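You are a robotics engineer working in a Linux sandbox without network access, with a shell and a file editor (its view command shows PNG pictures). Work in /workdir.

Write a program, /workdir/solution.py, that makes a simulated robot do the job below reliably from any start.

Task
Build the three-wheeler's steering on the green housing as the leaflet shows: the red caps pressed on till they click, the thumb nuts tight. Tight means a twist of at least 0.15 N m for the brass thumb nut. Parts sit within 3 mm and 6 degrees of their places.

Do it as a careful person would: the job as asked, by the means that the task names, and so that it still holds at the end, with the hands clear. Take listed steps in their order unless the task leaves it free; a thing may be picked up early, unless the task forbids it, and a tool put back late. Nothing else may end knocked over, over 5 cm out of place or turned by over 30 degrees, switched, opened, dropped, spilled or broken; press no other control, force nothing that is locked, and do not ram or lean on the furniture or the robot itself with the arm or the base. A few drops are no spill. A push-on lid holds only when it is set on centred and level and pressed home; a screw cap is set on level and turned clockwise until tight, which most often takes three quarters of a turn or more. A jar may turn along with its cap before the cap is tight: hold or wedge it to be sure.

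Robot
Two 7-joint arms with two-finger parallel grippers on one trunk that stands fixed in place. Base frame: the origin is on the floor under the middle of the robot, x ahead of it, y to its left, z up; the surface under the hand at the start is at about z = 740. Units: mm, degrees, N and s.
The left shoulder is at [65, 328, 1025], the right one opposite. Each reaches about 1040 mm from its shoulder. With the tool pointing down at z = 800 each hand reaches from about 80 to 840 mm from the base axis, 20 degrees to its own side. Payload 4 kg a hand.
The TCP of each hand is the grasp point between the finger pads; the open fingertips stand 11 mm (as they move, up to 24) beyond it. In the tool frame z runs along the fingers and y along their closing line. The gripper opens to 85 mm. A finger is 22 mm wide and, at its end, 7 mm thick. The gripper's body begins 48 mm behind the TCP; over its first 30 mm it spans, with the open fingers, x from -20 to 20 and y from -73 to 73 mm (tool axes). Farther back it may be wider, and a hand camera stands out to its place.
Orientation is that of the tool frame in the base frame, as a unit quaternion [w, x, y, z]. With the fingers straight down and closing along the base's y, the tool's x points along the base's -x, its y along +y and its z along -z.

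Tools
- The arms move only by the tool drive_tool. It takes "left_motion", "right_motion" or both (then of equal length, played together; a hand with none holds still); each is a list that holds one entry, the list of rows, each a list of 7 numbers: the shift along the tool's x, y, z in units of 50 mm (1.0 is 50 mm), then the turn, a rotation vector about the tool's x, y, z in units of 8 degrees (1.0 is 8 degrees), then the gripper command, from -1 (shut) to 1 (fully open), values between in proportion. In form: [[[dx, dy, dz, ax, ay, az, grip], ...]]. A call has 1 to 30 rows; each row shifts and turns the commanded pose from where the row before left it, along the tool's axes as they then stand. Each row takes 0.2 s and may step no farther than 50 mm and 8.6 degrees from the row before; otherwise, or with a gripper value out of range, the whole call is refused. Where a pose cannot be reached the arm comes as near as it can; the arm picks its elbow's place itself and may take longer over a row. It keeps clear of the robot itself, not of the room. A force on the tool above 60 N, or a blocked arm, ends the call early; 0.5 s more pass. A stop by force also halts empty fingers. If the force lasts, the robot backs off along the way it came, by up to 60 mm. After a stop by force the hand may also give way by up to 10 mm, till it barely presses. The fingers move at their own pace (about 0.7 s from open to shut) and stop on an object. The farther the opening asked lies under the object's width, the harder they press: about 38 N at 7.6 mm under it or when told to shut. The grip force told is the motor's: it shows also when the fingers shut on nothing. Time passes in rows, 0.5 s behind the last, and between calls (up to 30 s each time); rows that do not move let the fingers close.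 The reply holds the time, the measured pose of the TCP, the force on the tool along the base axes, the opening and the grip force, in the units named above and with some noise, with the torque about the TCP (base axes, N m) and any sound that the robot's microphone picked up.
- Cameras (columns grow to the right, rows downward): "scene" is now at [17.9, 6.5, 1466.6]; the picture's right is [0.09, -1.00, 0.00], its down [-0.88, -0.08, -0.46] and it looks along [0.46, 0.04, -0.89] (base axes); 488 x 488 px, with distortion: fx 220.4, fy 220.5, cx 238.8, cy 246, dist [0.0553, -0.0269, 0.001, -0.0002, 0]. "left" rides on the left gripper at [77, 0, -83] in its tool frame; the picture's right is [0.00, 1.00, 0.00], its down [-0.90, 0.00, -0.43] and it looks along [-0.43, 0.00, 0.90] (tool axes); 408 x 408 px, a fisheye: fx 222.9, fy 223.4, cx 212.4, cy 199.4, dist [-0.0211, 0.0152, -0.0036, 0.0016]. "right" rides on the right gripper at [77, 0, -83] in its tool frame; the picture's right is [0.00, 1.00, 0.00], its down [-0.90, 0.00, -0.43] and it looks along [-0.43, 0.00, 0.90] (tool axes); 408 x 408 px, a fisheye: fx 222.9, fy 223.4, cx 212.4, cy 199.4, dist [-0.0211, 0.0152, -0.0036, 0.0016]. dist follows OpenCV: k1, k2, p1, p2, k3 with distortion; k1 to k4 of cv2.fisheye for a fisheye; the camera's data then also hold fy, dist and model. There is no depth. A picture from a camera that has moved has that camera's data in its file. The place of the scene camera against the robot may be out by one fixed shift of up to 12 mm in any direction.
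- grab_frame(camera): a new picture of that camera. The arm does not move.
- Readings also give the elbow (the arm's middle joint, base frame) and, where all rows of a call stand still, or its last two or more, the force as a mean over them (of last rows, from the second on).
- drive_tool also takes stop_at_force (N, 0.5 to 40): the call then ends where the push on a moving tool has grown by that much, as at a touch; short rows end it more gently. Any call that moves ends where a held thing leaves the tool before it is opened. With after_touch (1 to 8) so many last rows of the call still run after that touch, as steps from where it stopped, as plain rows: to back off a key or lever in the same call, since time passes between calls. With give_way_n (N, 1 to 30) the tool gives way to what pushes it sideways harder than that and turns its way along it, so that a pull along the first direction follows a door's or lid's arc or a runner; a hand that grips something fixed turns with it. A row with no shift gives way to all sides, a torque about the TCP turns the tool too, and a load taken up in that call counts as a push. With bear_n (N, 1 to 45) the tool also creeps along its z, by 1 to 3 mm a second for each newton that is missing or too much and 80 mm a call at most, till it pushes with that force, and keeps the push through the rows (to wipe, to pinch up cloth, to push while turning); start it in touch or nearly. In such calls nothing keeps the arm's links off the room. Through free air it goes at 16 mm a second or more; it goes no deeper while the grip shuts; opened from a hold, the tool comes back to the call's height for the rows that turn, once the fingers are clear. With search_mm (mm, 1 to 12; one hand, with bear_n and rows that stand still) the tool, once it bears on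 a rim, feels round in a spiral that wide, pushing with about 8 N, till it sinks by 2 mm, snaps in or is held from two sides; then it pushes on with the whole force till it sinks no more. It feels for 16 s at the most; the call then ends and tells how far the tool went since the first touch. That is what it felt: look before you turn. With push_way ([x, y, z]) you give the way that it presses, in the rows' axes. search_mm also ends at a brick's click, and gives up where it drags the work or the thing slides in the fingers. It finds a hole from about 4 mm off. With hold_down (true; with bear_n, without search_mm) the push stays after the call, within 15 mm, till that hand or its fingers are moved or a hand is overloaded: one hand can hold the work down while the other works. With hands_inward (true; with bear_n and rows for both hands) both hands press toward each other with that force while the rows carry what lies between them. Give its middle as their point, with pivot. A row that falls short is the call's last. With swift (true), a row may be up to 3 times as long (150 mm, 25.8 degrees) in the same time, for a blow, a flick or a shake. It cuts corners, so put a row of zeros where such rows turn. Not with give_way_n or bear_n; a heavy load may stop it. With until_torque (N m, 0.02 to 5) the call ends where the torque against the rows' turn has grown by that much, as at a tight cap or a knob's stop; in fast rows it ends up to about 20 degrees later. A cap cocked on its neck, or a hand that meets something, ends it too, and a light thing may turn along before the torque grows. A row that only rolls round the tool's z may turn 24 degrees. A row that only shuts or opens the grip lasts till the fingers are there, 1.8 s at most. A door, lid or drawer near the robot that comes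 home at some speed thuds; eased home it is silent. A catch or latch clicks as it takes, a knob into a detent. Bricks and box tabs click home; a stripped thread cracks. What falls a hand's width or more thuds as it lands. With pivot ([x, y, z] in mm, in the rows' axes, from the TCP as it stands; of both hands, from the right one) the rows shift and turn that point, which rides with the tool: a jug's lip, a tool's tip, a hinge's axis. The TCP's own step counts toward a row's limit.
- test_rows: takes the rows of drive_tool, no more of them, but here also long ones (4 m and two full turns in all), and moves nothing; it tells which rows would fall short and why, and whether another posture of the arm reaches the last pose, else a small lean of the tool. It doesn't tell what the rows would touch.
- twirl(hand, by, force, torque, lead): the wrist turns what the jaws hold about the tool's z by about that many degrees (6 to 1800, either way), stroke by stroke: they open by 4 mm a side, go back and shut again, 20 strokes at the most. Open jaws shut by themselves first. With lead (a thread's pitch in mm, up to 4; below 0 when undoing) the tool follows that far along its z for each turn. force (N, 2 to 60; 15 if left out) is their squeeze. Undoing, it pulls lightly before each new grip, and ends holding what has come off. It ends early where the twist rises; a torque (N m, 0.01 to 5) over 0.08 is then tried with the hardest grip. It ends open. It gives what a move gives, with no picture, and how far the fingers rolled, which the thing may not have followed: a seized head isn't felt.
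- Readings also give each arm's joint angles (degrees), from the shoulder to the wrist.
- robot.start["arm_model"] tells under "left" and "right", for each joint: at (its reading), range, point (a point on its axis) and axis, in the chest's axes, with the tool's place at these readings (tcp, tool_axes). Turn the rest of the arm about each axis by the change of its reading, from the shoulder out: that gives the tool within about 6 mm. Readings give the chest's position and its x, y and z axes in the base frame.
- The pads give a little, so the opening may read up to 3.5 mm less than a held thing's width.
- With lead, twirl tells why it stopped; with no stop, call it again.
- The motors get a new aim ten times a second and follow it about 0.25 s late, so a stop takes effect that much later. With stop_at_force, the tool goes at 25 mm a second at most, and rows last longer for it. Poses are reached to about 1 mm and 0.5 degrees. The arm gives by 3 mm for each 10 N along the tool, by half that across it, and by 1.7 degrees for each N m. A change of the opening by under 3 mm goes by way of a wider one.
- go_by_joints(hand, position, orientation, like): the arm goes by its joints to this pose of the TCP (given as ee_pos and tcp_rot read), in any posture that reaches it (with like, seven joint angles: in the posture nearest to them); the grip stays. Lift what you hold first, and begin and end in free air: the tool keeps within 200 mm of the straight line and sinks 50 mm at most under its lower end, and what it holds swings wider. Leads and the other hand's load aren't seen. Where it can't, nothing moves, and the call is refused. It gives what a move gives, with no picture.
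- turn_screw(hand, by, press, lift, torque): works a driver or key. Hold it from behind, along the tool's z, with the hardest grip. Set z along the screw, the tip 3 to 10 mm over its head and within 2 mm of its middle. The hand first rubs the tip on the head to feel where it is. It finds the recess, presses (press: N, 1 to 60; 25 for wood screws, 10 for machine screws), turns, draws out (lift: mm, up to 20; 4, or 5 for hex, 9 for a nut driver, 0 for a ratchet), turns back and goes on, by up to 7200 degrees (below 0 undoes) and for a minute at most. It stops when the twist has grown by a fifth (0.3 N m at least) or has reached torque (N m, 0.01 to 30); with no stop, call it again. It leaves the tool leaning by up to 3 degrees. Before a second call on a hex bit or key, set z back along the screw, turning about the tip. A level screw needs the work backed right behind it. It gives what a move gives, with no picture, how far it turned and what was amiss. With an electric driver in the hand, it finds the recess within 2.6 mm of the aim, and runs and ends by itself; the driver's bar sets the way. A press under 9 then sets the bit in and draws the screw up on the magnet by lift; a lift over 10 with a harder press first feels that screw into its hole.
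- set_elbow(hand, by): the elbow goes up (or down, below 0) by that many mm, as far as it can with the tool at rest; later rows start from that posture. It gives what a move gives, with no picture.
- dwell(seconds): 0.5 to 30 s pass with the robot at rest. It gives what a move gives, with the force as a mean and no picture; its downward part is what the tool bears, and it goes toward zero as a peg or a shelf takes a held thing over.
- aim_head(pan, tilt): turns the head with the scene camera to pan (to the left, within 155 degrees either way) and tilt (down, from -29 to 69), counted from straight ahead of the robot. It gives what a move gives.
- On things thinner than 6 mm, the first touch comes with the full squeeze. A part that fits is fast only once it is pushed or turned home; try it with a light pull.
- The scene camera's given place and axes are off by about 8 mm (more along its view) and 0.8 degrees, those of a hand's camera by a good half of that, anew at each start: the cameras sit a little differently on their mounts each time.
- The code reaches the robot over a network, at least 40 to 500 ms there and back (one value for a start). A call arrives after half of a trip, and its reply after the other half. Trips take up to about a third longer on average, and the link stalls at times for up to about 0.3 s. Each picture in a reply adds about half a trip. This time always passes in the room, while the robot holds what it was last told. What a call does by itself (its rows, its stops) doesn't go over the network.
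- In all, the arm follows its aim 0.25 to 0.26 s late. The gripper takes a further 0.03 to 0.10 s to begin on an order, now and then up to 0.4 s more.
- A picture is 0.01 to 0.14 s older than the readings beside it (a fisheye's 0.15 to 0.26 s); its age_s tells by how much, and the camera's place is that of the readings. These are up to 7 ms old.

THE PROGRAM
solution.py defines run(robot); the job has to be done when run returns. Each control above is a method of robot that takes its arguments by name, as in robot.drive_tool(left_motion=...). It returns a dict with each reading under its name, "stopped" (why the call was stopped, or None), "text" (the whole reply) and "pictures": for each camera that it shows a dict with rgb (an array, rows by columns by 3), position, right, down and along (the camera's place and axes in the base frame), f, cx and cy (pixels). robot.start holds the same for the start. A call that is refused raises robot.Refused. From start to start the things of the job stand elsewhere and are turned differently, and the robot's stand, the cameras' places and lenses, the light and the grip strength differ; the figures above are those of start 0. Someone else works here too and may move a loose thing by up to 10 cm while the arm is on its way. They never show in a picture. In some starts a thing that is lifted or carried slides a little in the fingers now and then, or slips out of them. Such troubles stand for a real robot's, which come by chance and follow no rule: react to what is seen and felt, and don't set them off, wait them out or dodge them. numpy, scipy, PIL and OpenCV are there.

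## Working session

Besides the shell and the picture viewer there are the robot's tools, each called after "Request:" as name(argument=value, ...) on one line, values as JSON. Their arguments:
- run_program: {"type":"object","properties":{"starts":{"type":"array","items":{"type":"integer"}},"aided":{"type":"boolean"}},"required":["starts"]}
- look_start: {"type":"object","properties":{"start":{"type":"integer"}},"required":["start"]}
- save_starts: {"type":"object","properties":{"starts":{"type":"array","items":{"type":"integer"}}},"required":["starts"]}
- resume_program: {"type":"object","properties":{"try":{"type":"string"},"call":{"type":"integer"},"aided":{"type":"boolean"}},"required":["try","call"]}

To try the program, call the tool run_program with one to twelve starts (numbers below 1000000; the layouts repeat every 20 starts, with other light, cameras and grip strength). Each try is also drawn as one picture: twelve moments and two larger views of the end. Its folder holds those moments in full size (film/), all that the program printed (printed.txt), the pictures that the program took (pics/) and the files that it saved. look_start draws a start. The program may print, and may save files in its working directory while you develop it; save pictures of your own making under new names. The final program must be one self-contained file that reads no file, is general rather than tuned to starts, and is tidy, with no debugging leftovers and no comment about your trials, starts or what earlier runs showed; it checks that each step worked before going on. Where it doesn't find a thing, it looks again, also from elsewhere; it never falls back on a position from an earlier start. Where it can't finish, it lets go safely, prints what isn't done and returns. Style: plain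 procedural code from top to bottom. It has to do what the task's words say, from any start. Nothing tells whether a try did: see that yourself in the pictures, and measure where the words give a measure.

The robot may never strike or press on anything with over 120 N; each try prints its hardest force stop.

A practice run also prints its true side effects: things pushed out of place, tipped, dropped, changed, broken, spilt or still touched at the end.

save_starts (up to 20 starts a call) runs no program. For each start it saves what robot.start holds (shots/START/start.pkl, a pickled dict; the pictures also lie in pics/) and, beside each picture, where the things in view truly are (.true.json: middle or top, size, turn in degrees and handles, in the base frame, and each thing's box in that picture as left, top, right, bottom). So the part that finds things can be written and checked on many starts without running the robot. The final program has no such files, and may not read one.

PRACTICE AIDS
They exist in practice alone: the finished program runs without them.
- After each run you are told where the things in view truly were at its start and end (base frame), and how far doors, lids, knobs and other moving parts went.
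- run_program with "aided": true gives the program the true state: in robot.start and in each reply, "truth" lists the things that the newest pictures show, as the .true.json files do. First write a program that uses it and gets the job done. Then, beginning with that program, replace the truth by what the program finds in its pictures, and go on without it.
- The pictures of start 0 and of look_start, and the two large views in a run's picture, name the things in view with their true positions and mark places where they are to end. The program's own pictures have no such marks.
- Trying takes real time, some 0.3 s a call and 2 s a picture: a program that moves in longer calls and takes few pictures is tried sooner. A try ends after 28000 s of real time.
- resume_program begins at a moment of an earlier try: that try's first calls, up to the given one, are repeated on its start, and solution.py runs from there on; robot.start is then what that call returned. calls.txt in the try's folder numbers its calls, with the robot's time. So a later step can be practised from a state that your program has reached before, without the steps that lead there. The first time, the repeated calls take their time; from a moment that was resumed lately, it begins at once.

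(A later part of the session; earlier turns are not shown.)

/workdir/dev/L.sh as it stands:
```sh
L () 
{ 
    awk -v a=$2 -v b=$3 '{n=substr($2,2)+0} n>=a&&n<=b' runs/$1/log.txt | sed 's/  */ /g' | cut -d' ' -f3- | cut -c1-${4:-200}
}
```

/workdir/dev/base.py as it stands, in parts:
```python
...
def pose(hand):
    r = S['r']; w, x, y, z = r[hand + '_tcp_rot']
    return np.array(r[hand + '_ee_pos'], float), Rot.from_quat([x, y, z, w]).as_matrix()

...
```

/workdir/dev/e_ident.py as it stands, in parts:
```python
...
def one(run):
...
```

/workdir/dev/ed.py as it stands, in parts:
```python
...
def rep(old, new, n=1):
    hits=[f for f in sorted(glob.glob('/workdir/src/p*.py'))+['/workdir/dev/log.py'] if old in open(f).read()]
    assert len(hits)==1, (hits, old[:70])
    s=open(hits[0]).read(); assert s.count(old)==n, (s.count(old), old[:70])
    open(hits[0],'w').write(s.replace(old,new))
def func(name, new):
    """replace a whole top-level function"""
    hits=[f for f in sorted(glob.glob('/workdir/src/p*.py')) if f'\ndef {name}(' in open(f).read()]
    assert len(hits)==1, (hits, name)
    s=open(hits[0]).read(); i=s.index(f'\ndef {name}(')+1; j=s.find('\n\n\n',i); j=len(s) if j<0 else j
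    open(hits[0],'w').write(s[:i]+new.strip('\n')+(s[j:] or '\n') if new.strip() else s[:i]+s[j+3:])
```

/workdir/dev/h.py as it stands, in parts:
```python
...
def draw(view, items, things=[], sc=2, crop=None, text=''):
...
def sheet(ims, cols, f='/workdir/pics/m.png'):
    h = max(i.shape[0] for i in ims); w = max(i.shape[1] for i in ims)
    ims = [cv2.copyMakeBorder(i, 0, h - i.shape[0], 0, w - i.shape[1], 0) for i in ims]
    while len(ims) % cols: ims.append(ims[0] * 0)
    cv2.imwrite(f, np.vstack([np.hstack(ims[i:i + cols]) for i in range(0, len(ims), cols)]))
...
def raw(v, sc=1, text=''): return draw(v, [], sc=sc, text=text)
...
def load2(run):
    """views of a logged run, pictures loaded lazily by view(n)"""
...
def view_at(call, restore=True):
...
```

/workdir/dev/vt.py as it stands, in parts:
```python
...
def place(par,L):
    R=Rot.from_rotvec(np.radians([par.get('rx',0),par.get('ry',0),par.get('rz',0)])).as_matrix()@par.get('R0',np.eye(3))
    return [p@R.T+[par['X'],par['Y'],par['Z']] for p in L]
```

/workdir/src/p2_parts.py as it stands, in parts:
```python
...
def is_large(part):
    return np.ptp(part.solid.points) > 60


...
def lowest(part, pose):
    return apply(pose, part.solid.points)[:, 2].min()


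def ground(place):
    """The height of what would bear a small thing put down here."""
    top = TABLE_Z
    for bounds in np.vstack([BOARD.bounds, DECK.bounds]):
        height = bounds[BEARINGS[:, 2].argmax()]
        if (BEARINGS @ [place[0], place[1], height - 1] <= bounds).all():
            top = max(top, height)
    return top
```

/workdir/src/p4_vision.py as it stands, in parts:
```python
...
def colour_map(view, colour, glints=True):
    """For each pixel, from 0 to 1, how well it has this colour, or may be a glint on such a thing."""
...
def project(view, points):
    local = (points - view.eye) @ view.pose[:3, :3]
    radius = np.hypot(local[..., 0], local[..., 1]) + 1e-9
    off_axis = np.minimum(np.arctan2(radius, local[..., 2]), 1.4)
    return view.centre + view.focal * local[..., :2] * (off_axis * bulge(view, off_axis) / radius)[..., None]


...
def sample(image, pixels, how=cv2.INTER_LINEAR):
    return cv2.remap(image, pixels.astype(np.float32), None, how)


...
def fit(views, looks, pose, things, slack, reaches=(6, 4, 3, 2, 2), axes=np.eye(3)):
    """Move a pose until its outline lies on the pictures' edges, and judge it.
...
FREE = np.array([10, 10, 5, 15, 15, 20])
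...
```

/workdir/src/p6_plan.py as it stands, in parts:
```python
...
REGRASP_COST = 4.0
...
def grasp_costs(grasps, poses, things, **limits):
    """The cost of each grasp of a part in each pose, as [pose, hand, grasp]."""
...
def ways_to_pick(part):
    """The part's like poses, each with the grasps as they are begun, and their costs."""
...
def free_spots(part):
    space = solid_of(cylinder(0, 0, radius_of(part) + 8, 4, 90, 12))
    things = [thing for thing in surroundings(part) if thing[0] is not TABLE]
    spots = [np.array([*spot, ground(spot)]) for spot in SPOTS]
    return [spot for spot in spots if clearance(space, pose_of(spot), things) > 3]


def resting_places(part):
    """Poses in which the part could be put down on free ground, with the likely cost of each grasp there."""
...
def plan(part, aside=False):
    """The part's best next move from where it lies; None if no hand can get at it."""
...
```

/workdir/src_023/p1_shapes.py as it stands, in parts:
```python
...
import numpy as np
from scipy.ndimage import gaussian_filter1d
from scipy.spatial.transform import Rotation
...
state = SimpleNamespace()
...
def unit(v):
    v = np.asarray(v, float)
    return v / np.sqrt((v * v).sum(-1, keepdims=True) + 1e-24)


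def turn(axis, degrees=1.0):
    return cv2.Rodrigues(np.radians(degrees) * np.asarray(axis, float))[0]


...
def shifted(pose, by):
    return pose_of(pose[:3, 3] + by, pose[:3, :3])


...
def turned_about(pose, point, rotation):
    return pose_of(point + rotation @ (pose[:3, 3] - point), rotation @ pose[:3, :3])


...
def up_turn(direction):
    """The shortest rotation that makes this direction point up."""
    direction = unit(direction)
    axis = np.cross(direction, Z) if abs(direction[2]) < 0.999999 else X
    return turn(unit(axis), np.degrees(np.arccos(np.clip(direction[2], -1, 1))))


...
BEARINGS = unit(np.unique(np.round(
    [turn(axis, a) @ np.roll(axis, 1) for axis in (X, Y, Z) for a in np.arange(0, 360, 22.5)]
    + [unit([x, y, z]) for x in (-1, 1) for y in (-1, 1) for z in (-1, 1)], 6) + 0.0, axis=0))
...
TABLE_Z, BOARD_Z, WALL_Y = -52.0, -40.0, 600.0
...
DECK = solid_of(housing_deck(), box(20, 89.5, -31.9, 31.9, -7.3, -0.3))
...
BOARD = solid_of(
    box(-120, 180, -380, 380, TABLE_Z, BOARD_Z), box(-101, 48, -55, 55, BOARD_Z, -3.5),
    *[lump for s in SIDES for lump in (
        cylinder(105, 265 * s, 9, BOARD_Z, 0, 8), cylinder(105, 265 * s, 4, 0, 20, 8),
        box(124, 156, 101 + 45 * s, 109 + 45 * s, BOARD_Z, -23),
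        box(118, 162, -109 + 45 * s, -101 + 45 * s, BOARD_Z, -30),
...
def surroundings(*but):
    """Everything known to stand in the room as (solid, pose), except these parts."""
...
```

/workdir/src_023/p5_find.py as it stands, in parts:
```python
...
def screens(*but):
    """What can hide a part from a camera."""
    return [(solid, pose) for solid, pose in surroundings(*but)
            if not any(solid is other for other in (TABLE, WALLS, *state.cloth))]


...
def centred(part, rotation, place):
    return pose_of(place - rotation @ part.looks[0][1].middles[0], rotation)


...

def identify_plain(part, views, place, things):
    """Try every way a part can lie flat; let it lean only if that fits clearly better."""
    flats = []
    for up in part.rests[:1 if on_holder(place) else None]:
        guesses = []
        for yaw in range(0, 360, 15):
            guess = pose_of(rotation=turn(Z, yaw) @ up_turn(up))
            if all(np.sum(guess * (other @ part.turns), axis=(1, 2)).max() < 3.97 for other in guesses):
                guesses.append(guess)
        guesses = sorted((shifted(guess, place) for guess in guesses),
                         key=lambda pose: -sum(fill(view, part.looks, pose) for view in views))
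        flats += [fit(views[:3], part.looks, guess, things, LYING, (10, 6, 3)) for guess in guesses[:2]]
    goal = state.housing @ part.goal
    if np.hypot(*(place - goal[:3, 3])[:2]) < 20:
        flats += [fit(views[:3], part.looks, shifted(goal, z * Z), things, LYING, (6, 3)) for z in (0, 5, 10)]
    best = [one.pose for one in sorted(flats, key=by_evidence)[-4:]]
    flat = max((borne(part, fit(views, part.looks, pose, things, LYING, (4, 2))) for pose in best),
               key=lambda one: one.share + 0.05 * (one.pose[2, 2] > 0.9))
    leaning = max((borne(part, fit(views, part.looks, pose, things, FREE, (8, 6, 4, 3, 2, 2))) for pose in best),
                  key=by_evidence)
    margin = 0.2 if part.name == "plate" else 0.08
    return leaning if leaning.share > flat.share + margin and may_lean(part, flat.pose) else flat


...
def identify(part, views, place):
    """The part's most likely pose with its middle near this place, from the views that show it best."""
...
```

View /workdir/pics/m.png

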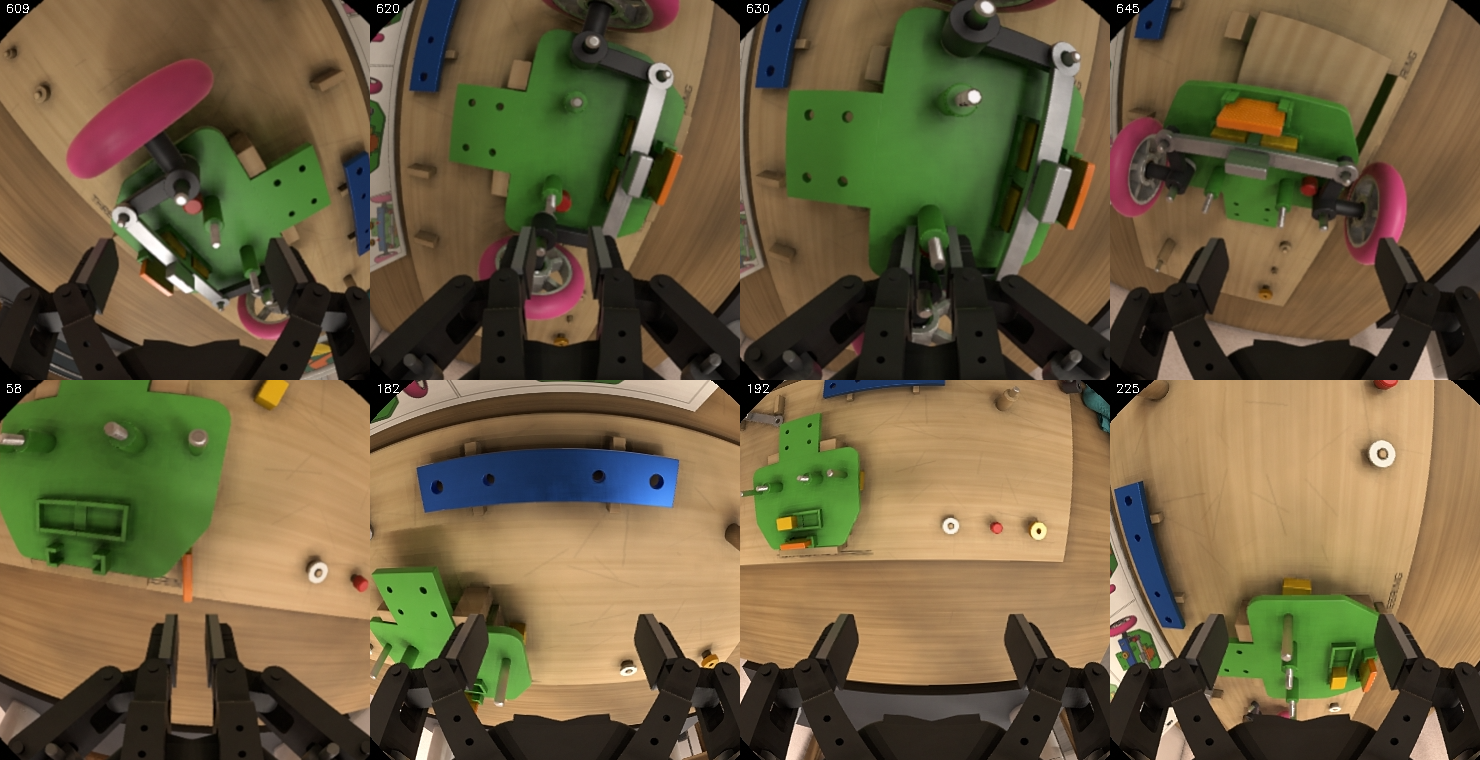

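```bash
cd /workdir; source dev/L.sh; L 024_start79 345 480 190 | grep -vE "elbow|tuck|hole|examined|housing|=====" | sed -E 's/truth \[[^]]*\] //' | head -22; echo; echo "low hold shares:"; for d in runs/02[1-4]*; do awk -v d=$d '$3=="====="{p=$4} $3=="hold"{s=$0; sub(/.*slid /,"",s); split(s,a," "); if($4<0.25 && a[1]<0.25) print d,$2,p,$4,a[1]}' $d/log.txt; done; grep -c hold runs/02[1-4]*/log.txt | awk -F: '{s+=$2} END{print s}'; sed -n '/^def solid_of/,/^def fingertip/p' src/p1_shapes.py; sed -n '/^def surroundings/,$p' src/p1_shapes.py
```

```text
#345 TEST: drop knuckle [-70.4 202.5 75.9]
#347 TRAVEL FAILED [ -9.7 115. 104.1] [ 0.3 0. -1. ] 150.52 45.68 [-16.4 33.1 15.5 86.8 -8.1 72.8 -37.7] [-22.5 31.8 -0. 94.7 9.1 40.4 -29.1]
#347 LOST
#359 ? knuckle [-83.8 221.2 91.4] tilt 24 [-0.4 0.1 0.9] err [119.7 -38.9 107.9] tilt 90 yaw -18.00
#371 ? knuckle [-202.9 260. -16.2] tilt 90 [-0. -1. 0.] err [ 0.5 -0.1 0.4] tilt 90 yaw -18.00
#371 MOVE left 24 plain cost 25.36 stand 0 tool [-0. -0. -1.] rest ([-204.6 6. 8. ] [ 0. -1. 0.])
#376 recheck 0.83 120.64 [ 0.2 -0.2 0. ]
#382 gripped 24.20 24 [-0.2 -0.4 -0.7]
#384 hold 0.75 112.43 [-0.1 -0.6 0.4 -0.5 0.1 0.3] slid 0.75 111.17 [-0.1 -0.6 0.4 -0.6 0.1 0.4]
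#384 intool knuckle [ 3.5 0.5 39.9] err [ 0. -0.8 0.3] tilt 90 90
#386 set down [-203.3 6.4 9. ] 0.62
#395 ? knuckle [-212.3 -3.2 -16.1] tilt 90 [-0. -1. 0.] err [-0.1 -0.3 0.5] tilt 90 yaw -20.00
#395 MOVE left 24 plain cost 26.93 stand 0 tool [ 0. -0. -1.] rest ([-225.4 6. 8. ] [ 0. -1. 0.])
#397 recheck 0.80 113.45 [0.3 0. 0. ]
#402 gripped 23.90 24 [-2.6 -0.9 0.5]
#404 hold 0.77 112.73 [-0.3 -0.5 0.5 -0.4 0.3 0.3] slid 0.77 113.05 [-0.3 -0.5 0.6 -0.5 0.3 0.4]
#404 intool knuckle [ 3.5 -0. 39.4] err [-0.4 -0.3 0.4] tilt 90 90
#408 set down [-225.2 8.6 8.6] 0.43
#416 ? knuckle [-212.7 5.7 -16.1] tilt 90 [ 0. -1. 0.] err [-0.5 -0.4 0.5] tilt 90 yaw 90.00
#416 MOVE left 24 plain cost 24.90 stand 0 tool [-0. -0. -1.] rest ([-204.6 6. 8. ] [ 0. -1. 0.])
#418 recheck 0.87 133.28 [-0.3 -0.4 0. ]
#426 gripped 24.30 24 [ 2.3 -1.9 -0.4]

low hold shares:
runs/022_start43 #505 cap 0.07 0.16
runs/022_start43 #517 cap 0.00 0.08
runs/024_start74 #630 cap 0.00 0.00
runs/024_start78 #691 cap 0.00 0.00
1027
def solid_of(*lumps):
    points = np.vstack(lumps)
    starts = np.cumsum([0] + [len(lump) for lump in lumps[:-1]])
    middles = np.array([(lump.min(0) + lump.max(0)) / 2 for lump in lumps])
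    radii = np.array([np.linalg.norm(lump - m, axis=1).max() for lump, m in zip(lumps, middles)])
    return SimpleNamespace(lumps=lumps, points=points, starts=starts, middles=middles, radii=radii,
                           bounds=np.maximum.reduceat(points @ BEARINGS.T, starts))


def gap(solid, pose, other, other_pose, sweep=(0, 0, 0)):
    """The least clearance between two solids while the first one shifts by `sweep`."""
    relative = inverse(other_pose) @ pose
    sweep = np.asarray(sweep, float) @ other_pose[:3, :3]
    middles = apply(relative, solid.middles) @ BEARINGS.T + np.minimum(BEARINGS @ sweep, 0)
    rough = (middles[:, None] - other.bounds).max(2) - solid.radii[:, None]
    if rough.min() > 15:
        return rough.min()
    axes = relative[:3, :3].T
    across = unit(np.cross(axes[:, None], np.eye(3)).reshape(9, 3) + 1e-9)
    ways = np.vstack([BEARINGS, BEARINGS @ axes, across, -across])
    low = np.minimum.reduceat(ways @ apply(relative, solid.points).T, solid.starts, axis=1)
    high = np.maximum.reduceat(ways @ other.points.T, other.starts, axis=1)
    low += np.minimum(ways @ sweep, 0)[:, None]
    return (low[:, :, None] - high[:, None]).max(0).min()


def clearance(solid, pose, things, sweep=(0, 0, 0)):
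    return min([gap(solid, pose, other, at, sweep) for other, at in things], default=99.0)


def inside(point, things, margin=0.0):
    return any((BEARINGS @ apply(inverse(pose), point) < solid.bounds + margin).all(1).any() for solid, pose in things)


def hidden(eye, points, things, margin=1.0):
    """Which points have one of the things between them and the eye."""
    result = np.zeros(len(points), bool)
    for solid, pose in things if len(points) else []:
        ways = pose[:3, :3] @ BEARINGS.T
        start, run = (eye - pose[:3, 3]) @ ways, (points - eye) @ ways + 1e-9
        for bounds in solid.bounds[(start + np.minimum(run.min(0), 0) < solid.bounds + margin).all(1)]:
            share = (bounds + margin - start) / run
            result |= np.where(run < 0, share, 0).max(1) < np.where(run > 0, share, 0.975).min(1)
    return result


def in_the_way(things, eyes, place, radius):
    """The things' lumps that may hide a ball of this radius from one of the eyes."""
    line = np.vstack([np.linspace(eye, place, 30) for eye in eyes])
    kept = []
    for solid, pose in things:
        beyond = (apply(inverse(pose), line) @ BEARINGS.T)[:, None] - solid.bounds
        near = (beyond.max(2) < np.tile(np.linspace(8, radius + 8, 30), len(eyes))[:, None]).any(0)
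        if near.any():
            kept.append((SimpleNamespace(bounds=solid.bounds[near]), pose))
    return kept


def housing_deck():
    corners = [(20.1, 70.1), (-40.9, 70.1), (-73.2, 50.8)]
    rim = np.vstack([cylinder(x, s * y, 14.5, 0, 0) for x, y in corners for s in (1, -1)])
    rim = cv2.convexHull(rim[:, :2].astype(np.float32))[:, 0]
    return np.array([[x, y, z] for x, y in rim for z in (-7.3, -0.3)], float)


def tyre(y, z):
    rings = [cylinder(0, 0, 37.3 + 12.65 * np.cos(a), 12 * np.sin(a), 12 * np.sin(a), 40)
             for a in np.radians(np.arange(-90, 91, 18))]
    return np.vstack(rings)[:, [0, 2, 1]] + [0, y, z]


TABLE_Z, BOARD_Z, WALL_Y = -52.0, -40.0, 600.0
SIDES = (1, -1)
DECK = solid_of(housing_deck(), box(20, 89.5, -31.9, 31.9, -7.3, -0.3))
FITTINGS = solid_of(
    box(-61.3, -58.7, -34.3, 34.3, 0, 7), box(-41.3, -38.7, -34.3, 34.3, 0, 7),
    *[lump for s in SIDES for lump in (
        cylinder(0, 68 * s, 4, 0, 42, 8), cylinder(0, 32 * s, 8, 0, 28.5, 8),
        cylinder(0, 32 * s, 3, 28.5, 47, 8), box(-61, -39, 31.7 * s, 34.3 * s, 0, 7),
        box(-84.5, -70.8, 14 * s, 23.3 * s, 0, 12))])
BOARD = solid_of(
    box(-120, 180, -380, 380, TABLE_Z, BOARD_Z), box(-101, 48, -55, 55, BOARD_Z, -3.5),
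    *[lump for s in SIDES for lump in (
        cylinder(105, 265 * s, 9, BOARD_Z, 0, 8), cylinder(105, 265 * s, 4, 0, 20, 8),
        box(124, 156, 101 + 45 * s, 109 + 45 * s, BOARD_Z, -23),
        box(118, 162, -109 + 45 * s, -101 + 45 * s, BOARD_Z, -30),
        *[cylinder(-70, y * s, 7, BOARD_Z, -32, 8) for y in (195, 255, 315)])])
TABLE = solid_of(box(-400, 400, -900, WALL_Y, -100, TABLE_Z))
LEAFLET = solid_of(np.array([[x, y, z] for x, z in ((195, TABLE_Z), (318, 215), (390, 215), (390, TABLE_Z))
                             for y in (-211, 211)], float))
WALLS = solid_of(box(-900, 500, WALL_Y, 900, -100, 900), box(400, 700, -900, 900, -100, 900))


def fingertip(opening):
def surroundings(*but):
    """Everything known to stand in the room as (solid, pose), except these parts."""
    things = [(solid, np.eye(4)) for solid in (TABLE, BOARD, LEAFLET, WALLS, *state.cloth)]
    things += [(DECK, state.housing), (FITTINGS, state.housing)]
    return things + [(part.solid, part.pose) for part in state.parts
                     if part.pose is not None and not any(part is other for other in but)]
```

```bash
cd /workdir; export OMP_NUM_THREADS=1 OPENBLAS_NUM_THREADS=1; source dev/L.sh; L 024_start79 416 800 190 | grep MOVE | cut -c1-110 | head -8; grep -h "? knuckle" runs/02[1-4]*/log.txt | grep -E "tilt (89|90|91) \[ ?-?0\. +-?1\. " | wc -l;  grep -lE "\? knuckle.*tilt (89|90|91) \[ ?-?0\. +-?1\. " runs/0*/log.txt; cat > dev/f1.py <<'E'
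exec(open('/workdir/dev/h.py').read())
load2('024_start79'); v=view_at(397)
p=state.parts[5]
print(state.arms[1].board[:3,3])
for k,q in enumerate(state.parts): q.fitted = k<5
goals = shifted(state.housing @ p.goal, p.short * Z) @ p.turns
there = grasp_costs(p.grasps, goals, surroundings(p), lean=p.lean, back=25).min(0)
def gd(g): return f"{g}:{p.grasps[g].kind}{p.grasps[g].width} a{p.grasps[g].pose[:3,2].round(1)} c{p.grasps[g].pose[:3,1].round(1)}"
ways,picks=ways_to_pick(p); here=picks.min(0)
print('here',np.isfinite(here).sum(1),'there',np.isfinite(there).sum(1))
places,costs=resting_places(p)
onward=there
for it in range(3):
    again=(costs+onward).min(1)+REGRASP_COST
    via=costs+again.min(1)[:,None,None]
    onward=np.minimum(there,via.min(0))
    n,a,g=np.unravel_index((here+via).argmin(),via.shape)
    print(it,(here+via).min(),places[n][:3,3],places[n][2,:3],a,gd(g),'then',gd(again[n].argmin()))
    for a,g in np.argwhere(np.isfinite(onward)):
        if it==0 and abs(p.grasps[g].pose[2,1])>.5:
            n=via[:,a,g].argmin()
            flat=[m for m in range(len(places)) if places[m][2,1]<-.9]
            print('   ',a,gd(g),round(onward[a,g],1),places[n][2,:3].round(1),'flat',costs[flat,a,g].min().round(1),np.isfinite(costs[flat,a,g]).sum(),'here',here[a,g].round(1)) if np.isfinite(costs[flat,a,g].min()) else 0
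E
python3 dev/f1.py | cut -c1-200 | head -40
```

```text
#416 MOVE left 24 plain cost 24.90 stand 0 tool [-0. -0. -1.] rest ([-204.6 6. 8. ] [ 0. -1. 0.])
#442 MOVE left 24 plain cost 26.93 stand 0 tool [-0. -0. -1.] rest ([-225.4 6. 8. ] [ 0. -1. 0.])
#462 MOVE left 24 plain cost 24.90 stand 0 tool [-0. -0. -1.] rest ([-204.6 6. 8. ] [ 0. -1. 0.])
#485 MOVE left 24 plain cost 26.93 stand 0 tool [-0. -0. -1.] rest ([-225.4 6. 8. ] [ 0. -1. 0.])
#508 MOVE left 24 plain cost 24.90 stand 0 tool [ 0. -0. -1.] rest ([-204.6 6. 8. ] [ 0. -1. 0.])
#532 MOVE left 24 plain cost 26.93 stand 0 tool [-0. -0. -1.] rest ([-225.4 6. 8. ] [ 0. -1. 0.])
#555 MOVE left 24 plain cost 24.90 stand 0 tool [ 0. -0. -1.] rest ([-204.6 6. 8. ] [ 0. -1. 0.])
#582 MOVE left 24 plain cost 26.93 stand 0 tool [-0. -0. -1.] rest ([-225.4 6. 8. ] [ 0. -1. 0.])
24
runs/015_start5/log.txt
runs/017_start25/log.txt
runs/017_start4/log.txt
runs/018_start11/log.txt
runs/018_start5/log.txt
runs/018_start9/log.txt
runs/019_start45/log.txt
runs/022_start65/log.txt
runs/023_start105/log.txt
runs/024_start79/log.txt
runs/024_start85/log.txt
[586.2   35.5  791.56]
here [10 18] there [12  6]
0 19.190377066016655 [-193.49   67.2   -40.75] [-0.78  0.63  0.  ] 1 62:plain7 a[ 0.9  0.5 -0. ] c[0. 0. 1.] then 110:deep24 a[ 0.5 -0.  -0.9] c[0. 1. 0.]
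    1 62:plain7 a[ 0.9  0.5 -0. ] c[0. 0. 1.] 16.4 [-0.8  0.6  0. ] flat 2.8 44 here 2.8
1 19.190377066016655 [-193.49   67.2   -40.75] [-0.78  0.63  0.  ] 1 62:plain7 a[ 0.9  0.5 -0. ] c[0. 0. 1.] then 110:deep24 a[ 0.5 -0.  -0.9] c[0. 1. 0.]
2 19.190377066016655 [-193.49   67.2   -40.75] [-0.78  0.63  0.  ] 1 62:plain7 a[ 0.9  0.5 -0. ] c[0. 0. 1.] then 110:deep24 a[ 0.5 -0.  -0.9] c[0. 1. 0.]
```

```bash
cd /workdir; export OMP_NUM_THREADS=1 OPENBLAS_NUM_THREADS=1; cat >> dev/f1.py <<'E'
print('----')
_gc=grasp_costs
def grasp_costs(gs,poses,things,**k):
    r=_gc(gs,poses,things,**k)
    if len(gs)==1: print('chk',[x is gs[0] for x in p.grasps].index(True),poses[0][:3,3].round(),poses[0][2,:3].round(1),r.ravel())
    return r
m=plan(p); print(m.cost,m.choice,m.rest[:3,3],m.rest[2,:3])
print(there.min(), here.min())
E
python3 dev/f1.py | sed -n '/----/,$p' | cut -c1-200 | head -30
```

```text
----
chk 62 [-193.   67.  -41.] [-0.8  0.6  0. ] [inf inf]
chk 110 [-193.   67.  -41.] [-0.8  0.6  0. ] [3.83  inf]
chk 62 [-238.  -33.  -41.] [-0.8  0.6  0. ] [inf inf]
chk 110 [-238.  -33.  -41.] [-0.8  0.6  0. ] [3.22  inf]
chk 62 [-238.   67.  -41.] [-0.8  0.6  0. ] [inf inf]
chk 110 [-238.   67.  -41.] [-0.8  0.6  0. ] [2.55  inf]
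chk 62 [-193.  -33.  -41.] [-0.8  0.6  0. ] [inf inf]
chk 110 [-193.  -33.  -41.] [-0.8  0.6  0. ] [inf inf]
chk 62 [-193. -133.  -41.] [-0.8  0.6  0. ] [inf inf]
chk 110 [-193. -133.  -41.] [-0.8  0.6  0. ] [inf inf]
chk 86 [-225.    6.    8.] [ 0. -1.  0.] [1.   1.61]
chk 62 [-225.    6.    8.] [ 0. -1.  0.] [2.78  inf]
26.564731611402777 (np.int64(0), np.int64(86)) [-225.39    6.      8.  ] [ 0. -1.  0.]
0.0 1.000004366041912
```

```bash
cd /workdir; export OMP_NUM_THREADS=1 OPENBLAS_NUM_THREADS=1; cp -r src src_024; cat dev/e_ident.py dev/ed.py; cat > dev/f2.py <<'E'
exec(open('/workdir/dev/h.py').read())
ims=[]
for run,c0 in (('024_start85',636),('024_start73',779),('024_start67',502)):
  load2(run)
  cs=[v['call'] for v in D['views'] if v['call']>=c0][:3]
  for c in cs:
    v=view_at(c); im=raw(v,text=f'{run[-2:]} {c}'); ims.append(im[70:310,90:330]); 
    m=np.dstack([colour_map(v,'silver',False)]*2+[colour_map(v,'silver')]); ims.append((m*255).astype(np.uint8)[70:310,90:330])
sheet(ims,6)
E
python3 dev/f2.py
```

```text
import sys,re
exec(open('/workdir/dev/h.py').read())
from multiprocessing import Pool
names=sys.argv[2].split(',')
def one(run):
    out=[]
    try: load2(run)
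    except Exception as e: return out
    seen=set()
    for l in open(f'runs/{run}/log.txt'):
        m=re.search(r'#(\d+) examined (\w+) \[([^\]]*)\] (\w+)',l)
        if not m or m[2] not in names or int(m[1]) in seen: continue
        c=int(m[1]); seen.add(c); place=np.array(m[3].split(),float)
        key=(m[2],*np.round(place/8)); 
        if key in seen: continue
        seen.add(key)
        calls=[v['call'] for v in D['views'] if v['call']<=c][-3:]
        vs=[view_at(k) for k in calls]
        ts=[t for v in vs for t in v.truth if m[2] in t['name']]
        if not ts: continue
        t=min(ts,key=lambda t:np.linalg.norm(t['c']-place))
        if np.linalg.norm(t['c']-place)>25: continue
        tw=[p for p in state.parts if p.name==m[2]]
        p=min(tw,key=lambda p:60 if p.pose is None else np.linalg.norm(middle_of(p)-place))
        places = sorted(sightings(p, vs)[:4], key=lambda o: np.linalg.norm(o - place))
        fits=[identify(p,vs,o) for o in places[:2]+[place] if np.linalg.norm(o-place)<160]
        f=max(fits,key=lambda o:o.share*(o.evidence>10))
        q=p.solid.points; cc=apply(f.pose,(q.min(0)+q.max(0))/2); tilt=np.degrees(np.arccos(np.clip(f.pose[2,2],-1,1)))
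        tt=t['tilt']
        if m[2] in('bush','cap','plate','reflector'): tilt=min(tilt,180-tilt); tt=min(tt,180-tt)
        out.append((run,c,m[2],f.share,f.evidence,cc-t['c'],tilt,tt,t['c']))
    return out
runs=[os.path.basename(r) for g in sys.argv[1].split(',') for r in sorted(glob.glob('runs/'+g))]
R=[x for o in Pool(2).map(one,runs,1) for x in o]
for n in names:
    r=[x for x in R if x[2]==n]
    if not r: continue
    e=np.array([x[5] for x in r]); print(n,len(r),'share pct',np.percentile([x[3] for x in r],[0,10,50]),'err pct',np.percentile(np.linalg.norm(e,axis=1),[50,90,100]),'tilt',np.percentile([abs(x[6]-x[7]) for x in r],[50,90,100]))
    for x in r:
        if x[3]<0.6 or np.linalg.norm(x[5])>2 or abs(x[6]-x[7])>6: print('  ',x[0],x[1],f'sh {x[3]:.2f} ev {x[4]:.0f}',x[5],f'tilt {x[6]:.0f}/{x[7]}',x[8].round())
import glob
def rep(old, new, n=1):
    hits=[f for f in sorted(glob.glob('/workdir/src/p*.py'))+['/workdir/dev/log.py'] if old in open(f).read()]
    assert len(hits)==1, (hits, old[:70])
    s=open(hits[0]).read(); assert s.count(old)==n, (s.count(old), old[:70])
    open(hits[0],'w').write(s.replace(old,new))
def func(name, new):
    """replace a whole top-level function"""
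    hits=[f for f in sorted(glob.glob('/workdir/src/p*.py')) if f'\ndef {name}(' in open(f).read()]
    assert len(hits)==1, (hits, name)
    s=open(hits[0]).read(); i=s.index(f'\ndef {name}(')+1; j=s.find('\n\n\n',i); j=len(s) if j<0 else j
    open(hits[0],'w').write(s[:i]+new.strip('\n')+(s[j:] or '\n') if new.strip() else s[:i]+s[j+3:])
```

View /workdir/pics/m.png

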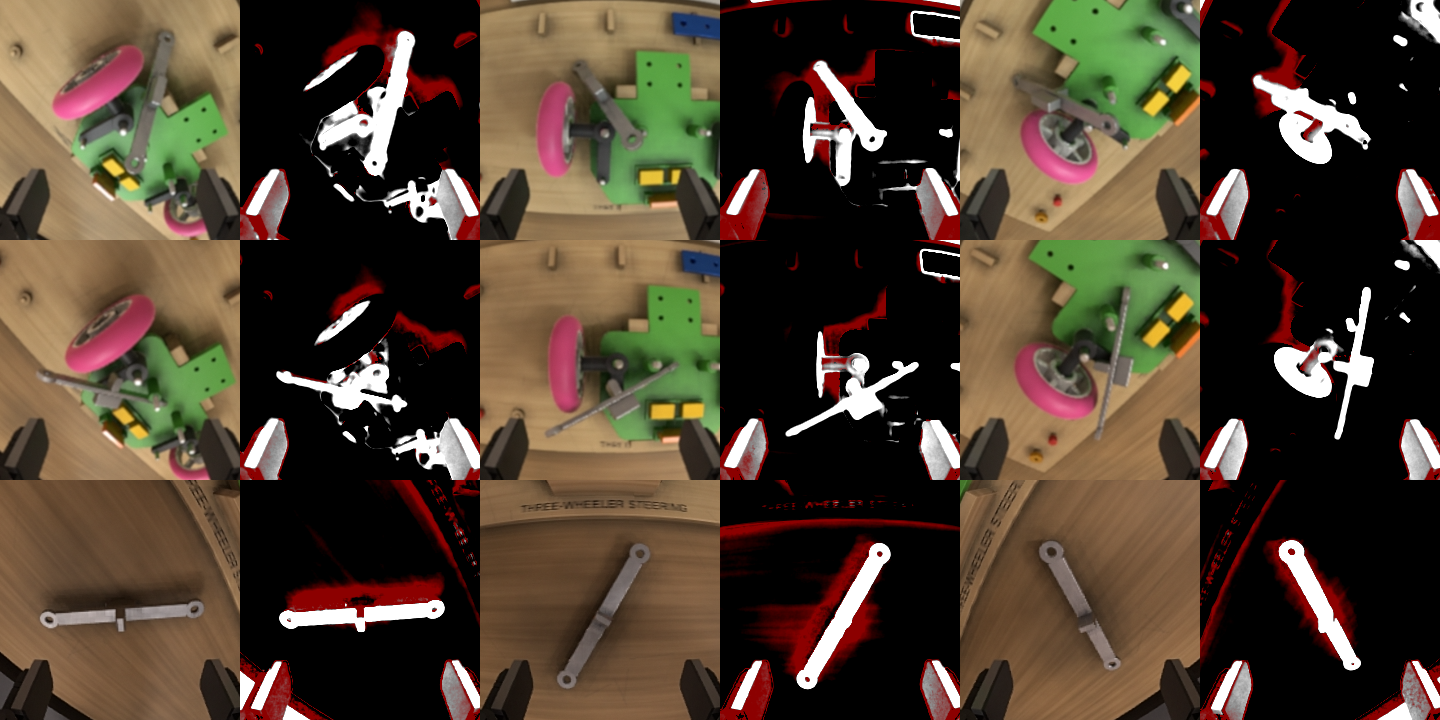

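```bash
cd /workdir; export OMP_NUM_THREADS=1 OPENBLAS_NUM_THREADS=1; sed -i 's/-place)>25: continue/-place)>(60 if m[2] in ("rod","plate") else 45): continue/' dev/e_ident.py; time python3 dev/e_ident.py '02[1-4]*' rod,plate > /tmp/id0.txt; grep -c . /tmp/id0.txt; grep pct /tmp/id0.txt; cat > /tmp/e.py <<'E'
exec(open('dev/ed.py').read())
func('ground','''
def ground(place):
    """The height of what would bear a small thing at this place."""
    top = TABLE_Z
    for bounds in np.vstack([BOARD.bounds, DECK.bounds]):
        height = bounds[BEARINGS[:, 2].argmax()]
        if height < place[2] + 12 and (BEARINGS @ [place[0], place[1], height - 1] <= bounds).all():
            top = max(top, height)
    return top
''')
rep("np.array([*spot, ground(spot)])","np.array([*spot, ground([*spot, 0])])")
rep('''def identify_plain(''','''def along_line(part, views, place):
    """Poses of a long part, rolled every way about the line near this place that best has its colour in all views."""
    colour, solid = part.looks[0]
    length, corner = np.ptp(solid.points), place - [120, 120, 90]
    grid = corner + 3 * np.moveaxis(np.indices((81, 81, 61)), 0, -1)
    votes = np.mean([sample(colour_map(view, colour), project(view, grid.reshape(-1, 61, 3))) for view in views], axis=0)
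    votes = votes.reshape(grid.shape[:3]) ** 3
    if np.sum(votes > 0.5) < 20:
        return []
    ends = np.random.default_rng(0).choice(grid[votes > 0.5], (2, 60000))
    ends = ends[:, np.argsort(np.abs(np.linalg.norm(ends[0] - ends[1], axis=1) - 0.85 * length))[:4000]]
    middles, ways = ends.mean(0), unit(ends[0] - ends[1] + 1e-6)
    lines = middles[:, None] + ways[:, None] * np.linspace(-0.5, 0.5, 41)[:, None] * length
    best = map_coordinates(votes, (lines - corner).T / 3, order=1).sum(0).argmax()
    return [centred(part, up_turn(ways[best]).T @ turn(X, 90) @ turn(Y, roll), middles[best]) for roll in range(0, 360, 30)]


def identify_plain(''')
rep('''               key=lambda one: one.share + 0.05 * (one.pose[2, 2] > 0.9))
''','''               key=lambda one: one.share + 0.05 * (one.pose[2, 2] > 0.9 and part.name != "rod"))
    if is_large(part):
        fits = [fit(views[:3], part.looks, guess, things, FREE, (8, 6, 3)) for guess in along_line(part, views, place)]
        best += [one.pose for one in sorted(fits, key=by_evidence)[-3:]]
''')
E
python3 /tmp/e.py; grep -n "import" src/p1*; sed -i 's/from scipy.ndimage import gaussian_filter1d/from scipy.ndimage import gaussian_filter1d, map_coordinates/' src/p1*; time python3 dev/e_ident.py '02[1-4]*' rod,plate > /tmp/id1.txt; grep -c . /tmp/id1.txt; cat /tmp/id1.txt | sed 's/  */ /g' | head -70
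```

```text
27
rod 80 share pct [-0.02  0.22  0.75] err pct [  0.72  10.03 147.78] tilt [  0.17 123.16 180.  ]
plate 15 share pct [0.83 0.85 0.94] err pct [0.49 0.78 1.22] tilt [0. 0. 0.]
9:from itertools import product
10:from types import SimpleNamespace
12:import cv2
13:import numpy as np
14:from scipy.ndimage import gaussian_filter1d
15:from scipy.spatial.transform import Rotation
8
rod 80 share pct [0.57 0.71 0.77] err pct [0.59 0.93 1.41] tilt [ 0.13 1.59 164.07]
 022_start62 436 sh 0.58 ev 113 [ 0.79 0.05 -0.4 ] tilt 106/106 [ 17. 510. -42.]
 024_start66 510 sh 0.57 ev 87 [ 0.14 -0.06 -0.71] tilt 106/106 [ 93. 47. -30.]
 024_start66 698 sh 0.73 ev 182 [-0.5 -0.18 0.76] tilt 157/11 [ 14. 471. -34.]
 024_start67 457 sh 0.87 ev 185 [0.25 0.11 0.89] tilt 16/180 [ 99. 81. -22.]
 024_start72 595 sh 0.58 ev 98 [ 0.17 -0.5 -1.05] tilt 106/106 [-270. 172. -42.]
 024_start81 428 sh 0.74 ev 172 [-0.58 -0.77 0.65] tilt 159/11 [-212. -0. -34.]
plate 15 share pct [0.83 0.85 0.94] err pct [0.49 0.78 1.22] tilt [0. 0. 0.]
real	0m36.196s
user	1m9.907s
sys	0m0.339s

real	1m7.022s
user	2m7.491s
sys	0m3.586s
```

```bash
cd /workdir; export OMP_NUM_THREADS=1 OPENBLAS_NUM_THREADS=1; for d in runs/02[2-4]*; do grep -m1 "? rod" $d/log.txt | sed -E 's/.*truth (\[[^]]*\]).*(tilt.*)/\1 \2/; s/  +/ /g' | tr '\n' ';'; done; cat > dev/f2.py <<'E'
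exec(open('/workdir/dev/h.py').read())
ims=[]
for run,c0 in (('024_start66',698),('024_start81',428),('024_start67',457)):
  load2(run)
  cs=[v['call'] for v in D['views'] if v['call']<=c0][-3:]
  vs=[view_at(c) for c in cs]; p=state.parts[7]
  t=[t for t in vs[-1].truth if 'rod' in t['name']][0]
  f=identify(p,vs,t['c']); th=screens(p)
  print(run,t['tilt'])
  for roll in range(0,360,30):
      g=fit(vs,p.looks,f.pose@turned_about(np.eye(4),2.5*Z,turn(Y,roll)),th,FREE,(8,6,4,3,2,2))
      if g.share>.55: print('  ',roll,g.pose[2,:3],round(g.share,2),round(g.evidence), round(lowest(p,g.pose),1))
  for v in vs: ims.append(draw(v,[(p.looks,f.pose)],th,sc=3,crop=150))
sheet(ims,3)
E
python3 dev/f2.py
```

```text
[140.6 104. -19.8] tilt 0 yaw -90.00;[139.8 105. -19.4] tilt 0 yaw -90.00;[140.1 104.5 -19.8] tilt 0 yaw -90.00;[141.2 124.2 -22.1] tilt 11 yaw 66.00;[140. 104.1 -19.7] tilt 0 yaw -90.00;[139.7 104.7 -19.4] tilt 0 yaw -90.00; 85.0 #45 ? rod MISSING;[137.7 74.9 -19.4] tilt 0 yaw 91.00;[ 47.3 139.9 -22.3] tilt 0 yaw -13.00;[139.9 104.5 -19.4] tilt 0 yaw -90.00;[-14.3 420.6 -41.9] tilt 106 yaw -18.00;[ 69. 216.1 -22.6] tilt 0 yaw 2.00; 101.3 #57 ? rod [ 46.6 140.1 -22.8] tilt 0 [ 0. -0. 1.]; 123.8 #63 ? rod [142. 106. -22.4] tilt 0 [-0. -0. 1.]; 132.9 #63 ? rod [-14.3 421.6 -44.5] tilt 106 [ 1. -0. -0.3]; 122.7 #66 ? rod [141.2 105.7 -22.2] tilt 0 [ 0. -0. 1.]; 117.0 #60 ? rod [ -9.4 178.1 -23.2] tilt 0 [0. 0. 1.]; 126.1 #64 ? rod [ 69.2 215.9 -22.4] tilt 0 [-0. 0. 1.]; 118.6 #56 ? rod [140.6 125.4 -21.9] tilt 14 [-0.2 -0.2 1. ]; 145.0 #62 ? rod [ 72. 203. -22.7] tilt 0 [-0. 0. 1.]; 122.0 #58 ? rod [122.6 183. -23.5] tilt 13 [ 0. -0.2 1. ]; 127.3 #65 ? rod [ 63.9 164.6 -22.2] tilt 0 [-0. -0. 1.]; 122.1 #65 ? rod [ 85.9 155.3 -22. ] tilt 20 [-0.3 -0.2 0.9]; 135.7 #60 ?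 rod [151.6 82.4 -21.1] tilt 0 [-0. 0. 1.];[139.8 105. -20. ] tilt 0 yaw -90.00;[140.2 104.4 -19.4] tilt 0 yaw -90.00;[141.3 124.3 -21.2] tilt 11 yaw 66.00;[ 64.2 164.9 -22.9] tilt 0 yaw -39.00;[104.2 352.9 -22.7] tilt 0 yaw -124.00;[-31.8 184.9 -22.7] tilt 0 yaw 92.00;[139.8 104.3 -19.7] tilt 0 yaw -90.00;[140.1 104.5 -19.5] tilt 0 yaw -90.00;[137.5 75. -19.3] tilt 0 yaw 91.00;[140.1 105.1 -19.6] tilt 0 yaw -90.00;[139.8 104.9 -19.6] tilt 0 yaw -90.00;[ 68.8 215.7 -22.5] tilt 0 yaw 2.00;024_start66 11
   0 [-0.42  0.2  -0.88] 0.75 188 -53.2
   30 [ 0.34  0.2  -0.92] 0.74 181 -53.6
   60 [ 0.34  0.2  -0.92] 0.73 180 -53.6
   90 [ 0.34  0.2  -0.92] 0.73 180 -53.5
   150 [0.44 0.2  0.88] 0.75 194 -53.4
   180 [-0.01  0.2   0.98] 0.72 174 -52.2
   210 [-0.02  0.19  0.98] 0.73 175 -52.1
   240 [-0.07  0.2   0.98] 0.73 171 -51.9
   270 [-0.35  0.2   0.92] 0.76 193 -52.6
   330 [-0.44  0.2  -0.88] 0.75 190 -53.3
024_start81 11
   0 [-0.3   0.21 -0.93] 0.74 172 -53.4
   30 [-0.22  0.21 -0.95] 0.73 164 -53.6
   60 [ 0.53  0.21 -0.82] 0.65 128 -54.7
   90 [ 0.49  0.21 -0.84] 0.66 130 -54.5
   120 [0.61 0.21 0.77] 0.6 103 -57.1
   150 [0.31 0.21 0.93] 0.74 177 -52.7
   180 [0.12 0.22 0.97] 0.71 146 -52.3
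   210 [0.06 0.2  0.98] 0.72 152 -52.3
   240 [-0.51  0.21  0.83] 0.65 131 -54.5
   270 [-0.52  0.21  0.83] 0.65 127 -54.6
   330 [-0.32  0.21 -0.92] 0.75 174 -53.3
024_start67 180
   0 [-0.02 -0.01 -1.  ] 0.82 170 -40.1
   30 [ 0.   -0.01 -1.  ] 0.81 171 -40.1
   60 [ 0.45 -0.01 -0.89] 0.76 162 -38.7
   90 [ 0.81 -0.02  0.58] 0.69 133 -34.4
   120 [ 0.8  -0.02  0.6 ] 0.7 135 -34.9
   150 [ 0.32 -0.01  0.95] 0.85 171 -39.6
   180 [ 0.3  -0.01  0.95] 0.85 175 -40.6
   210 [ 0.11 -0.01  0.99] 0.85 170 -40.1
   240 [-0.46 -0.02  0.89] 0.74 155 -38.9
   270 [-0.77 -0.01 -0.64] 0.72 142 -35.9
   300 [-0.54 -0.01 -0.84] 0.73 142 -39.5
   330 [-0.15 -0.01 -0.99] 0.86 179 -40.4
```

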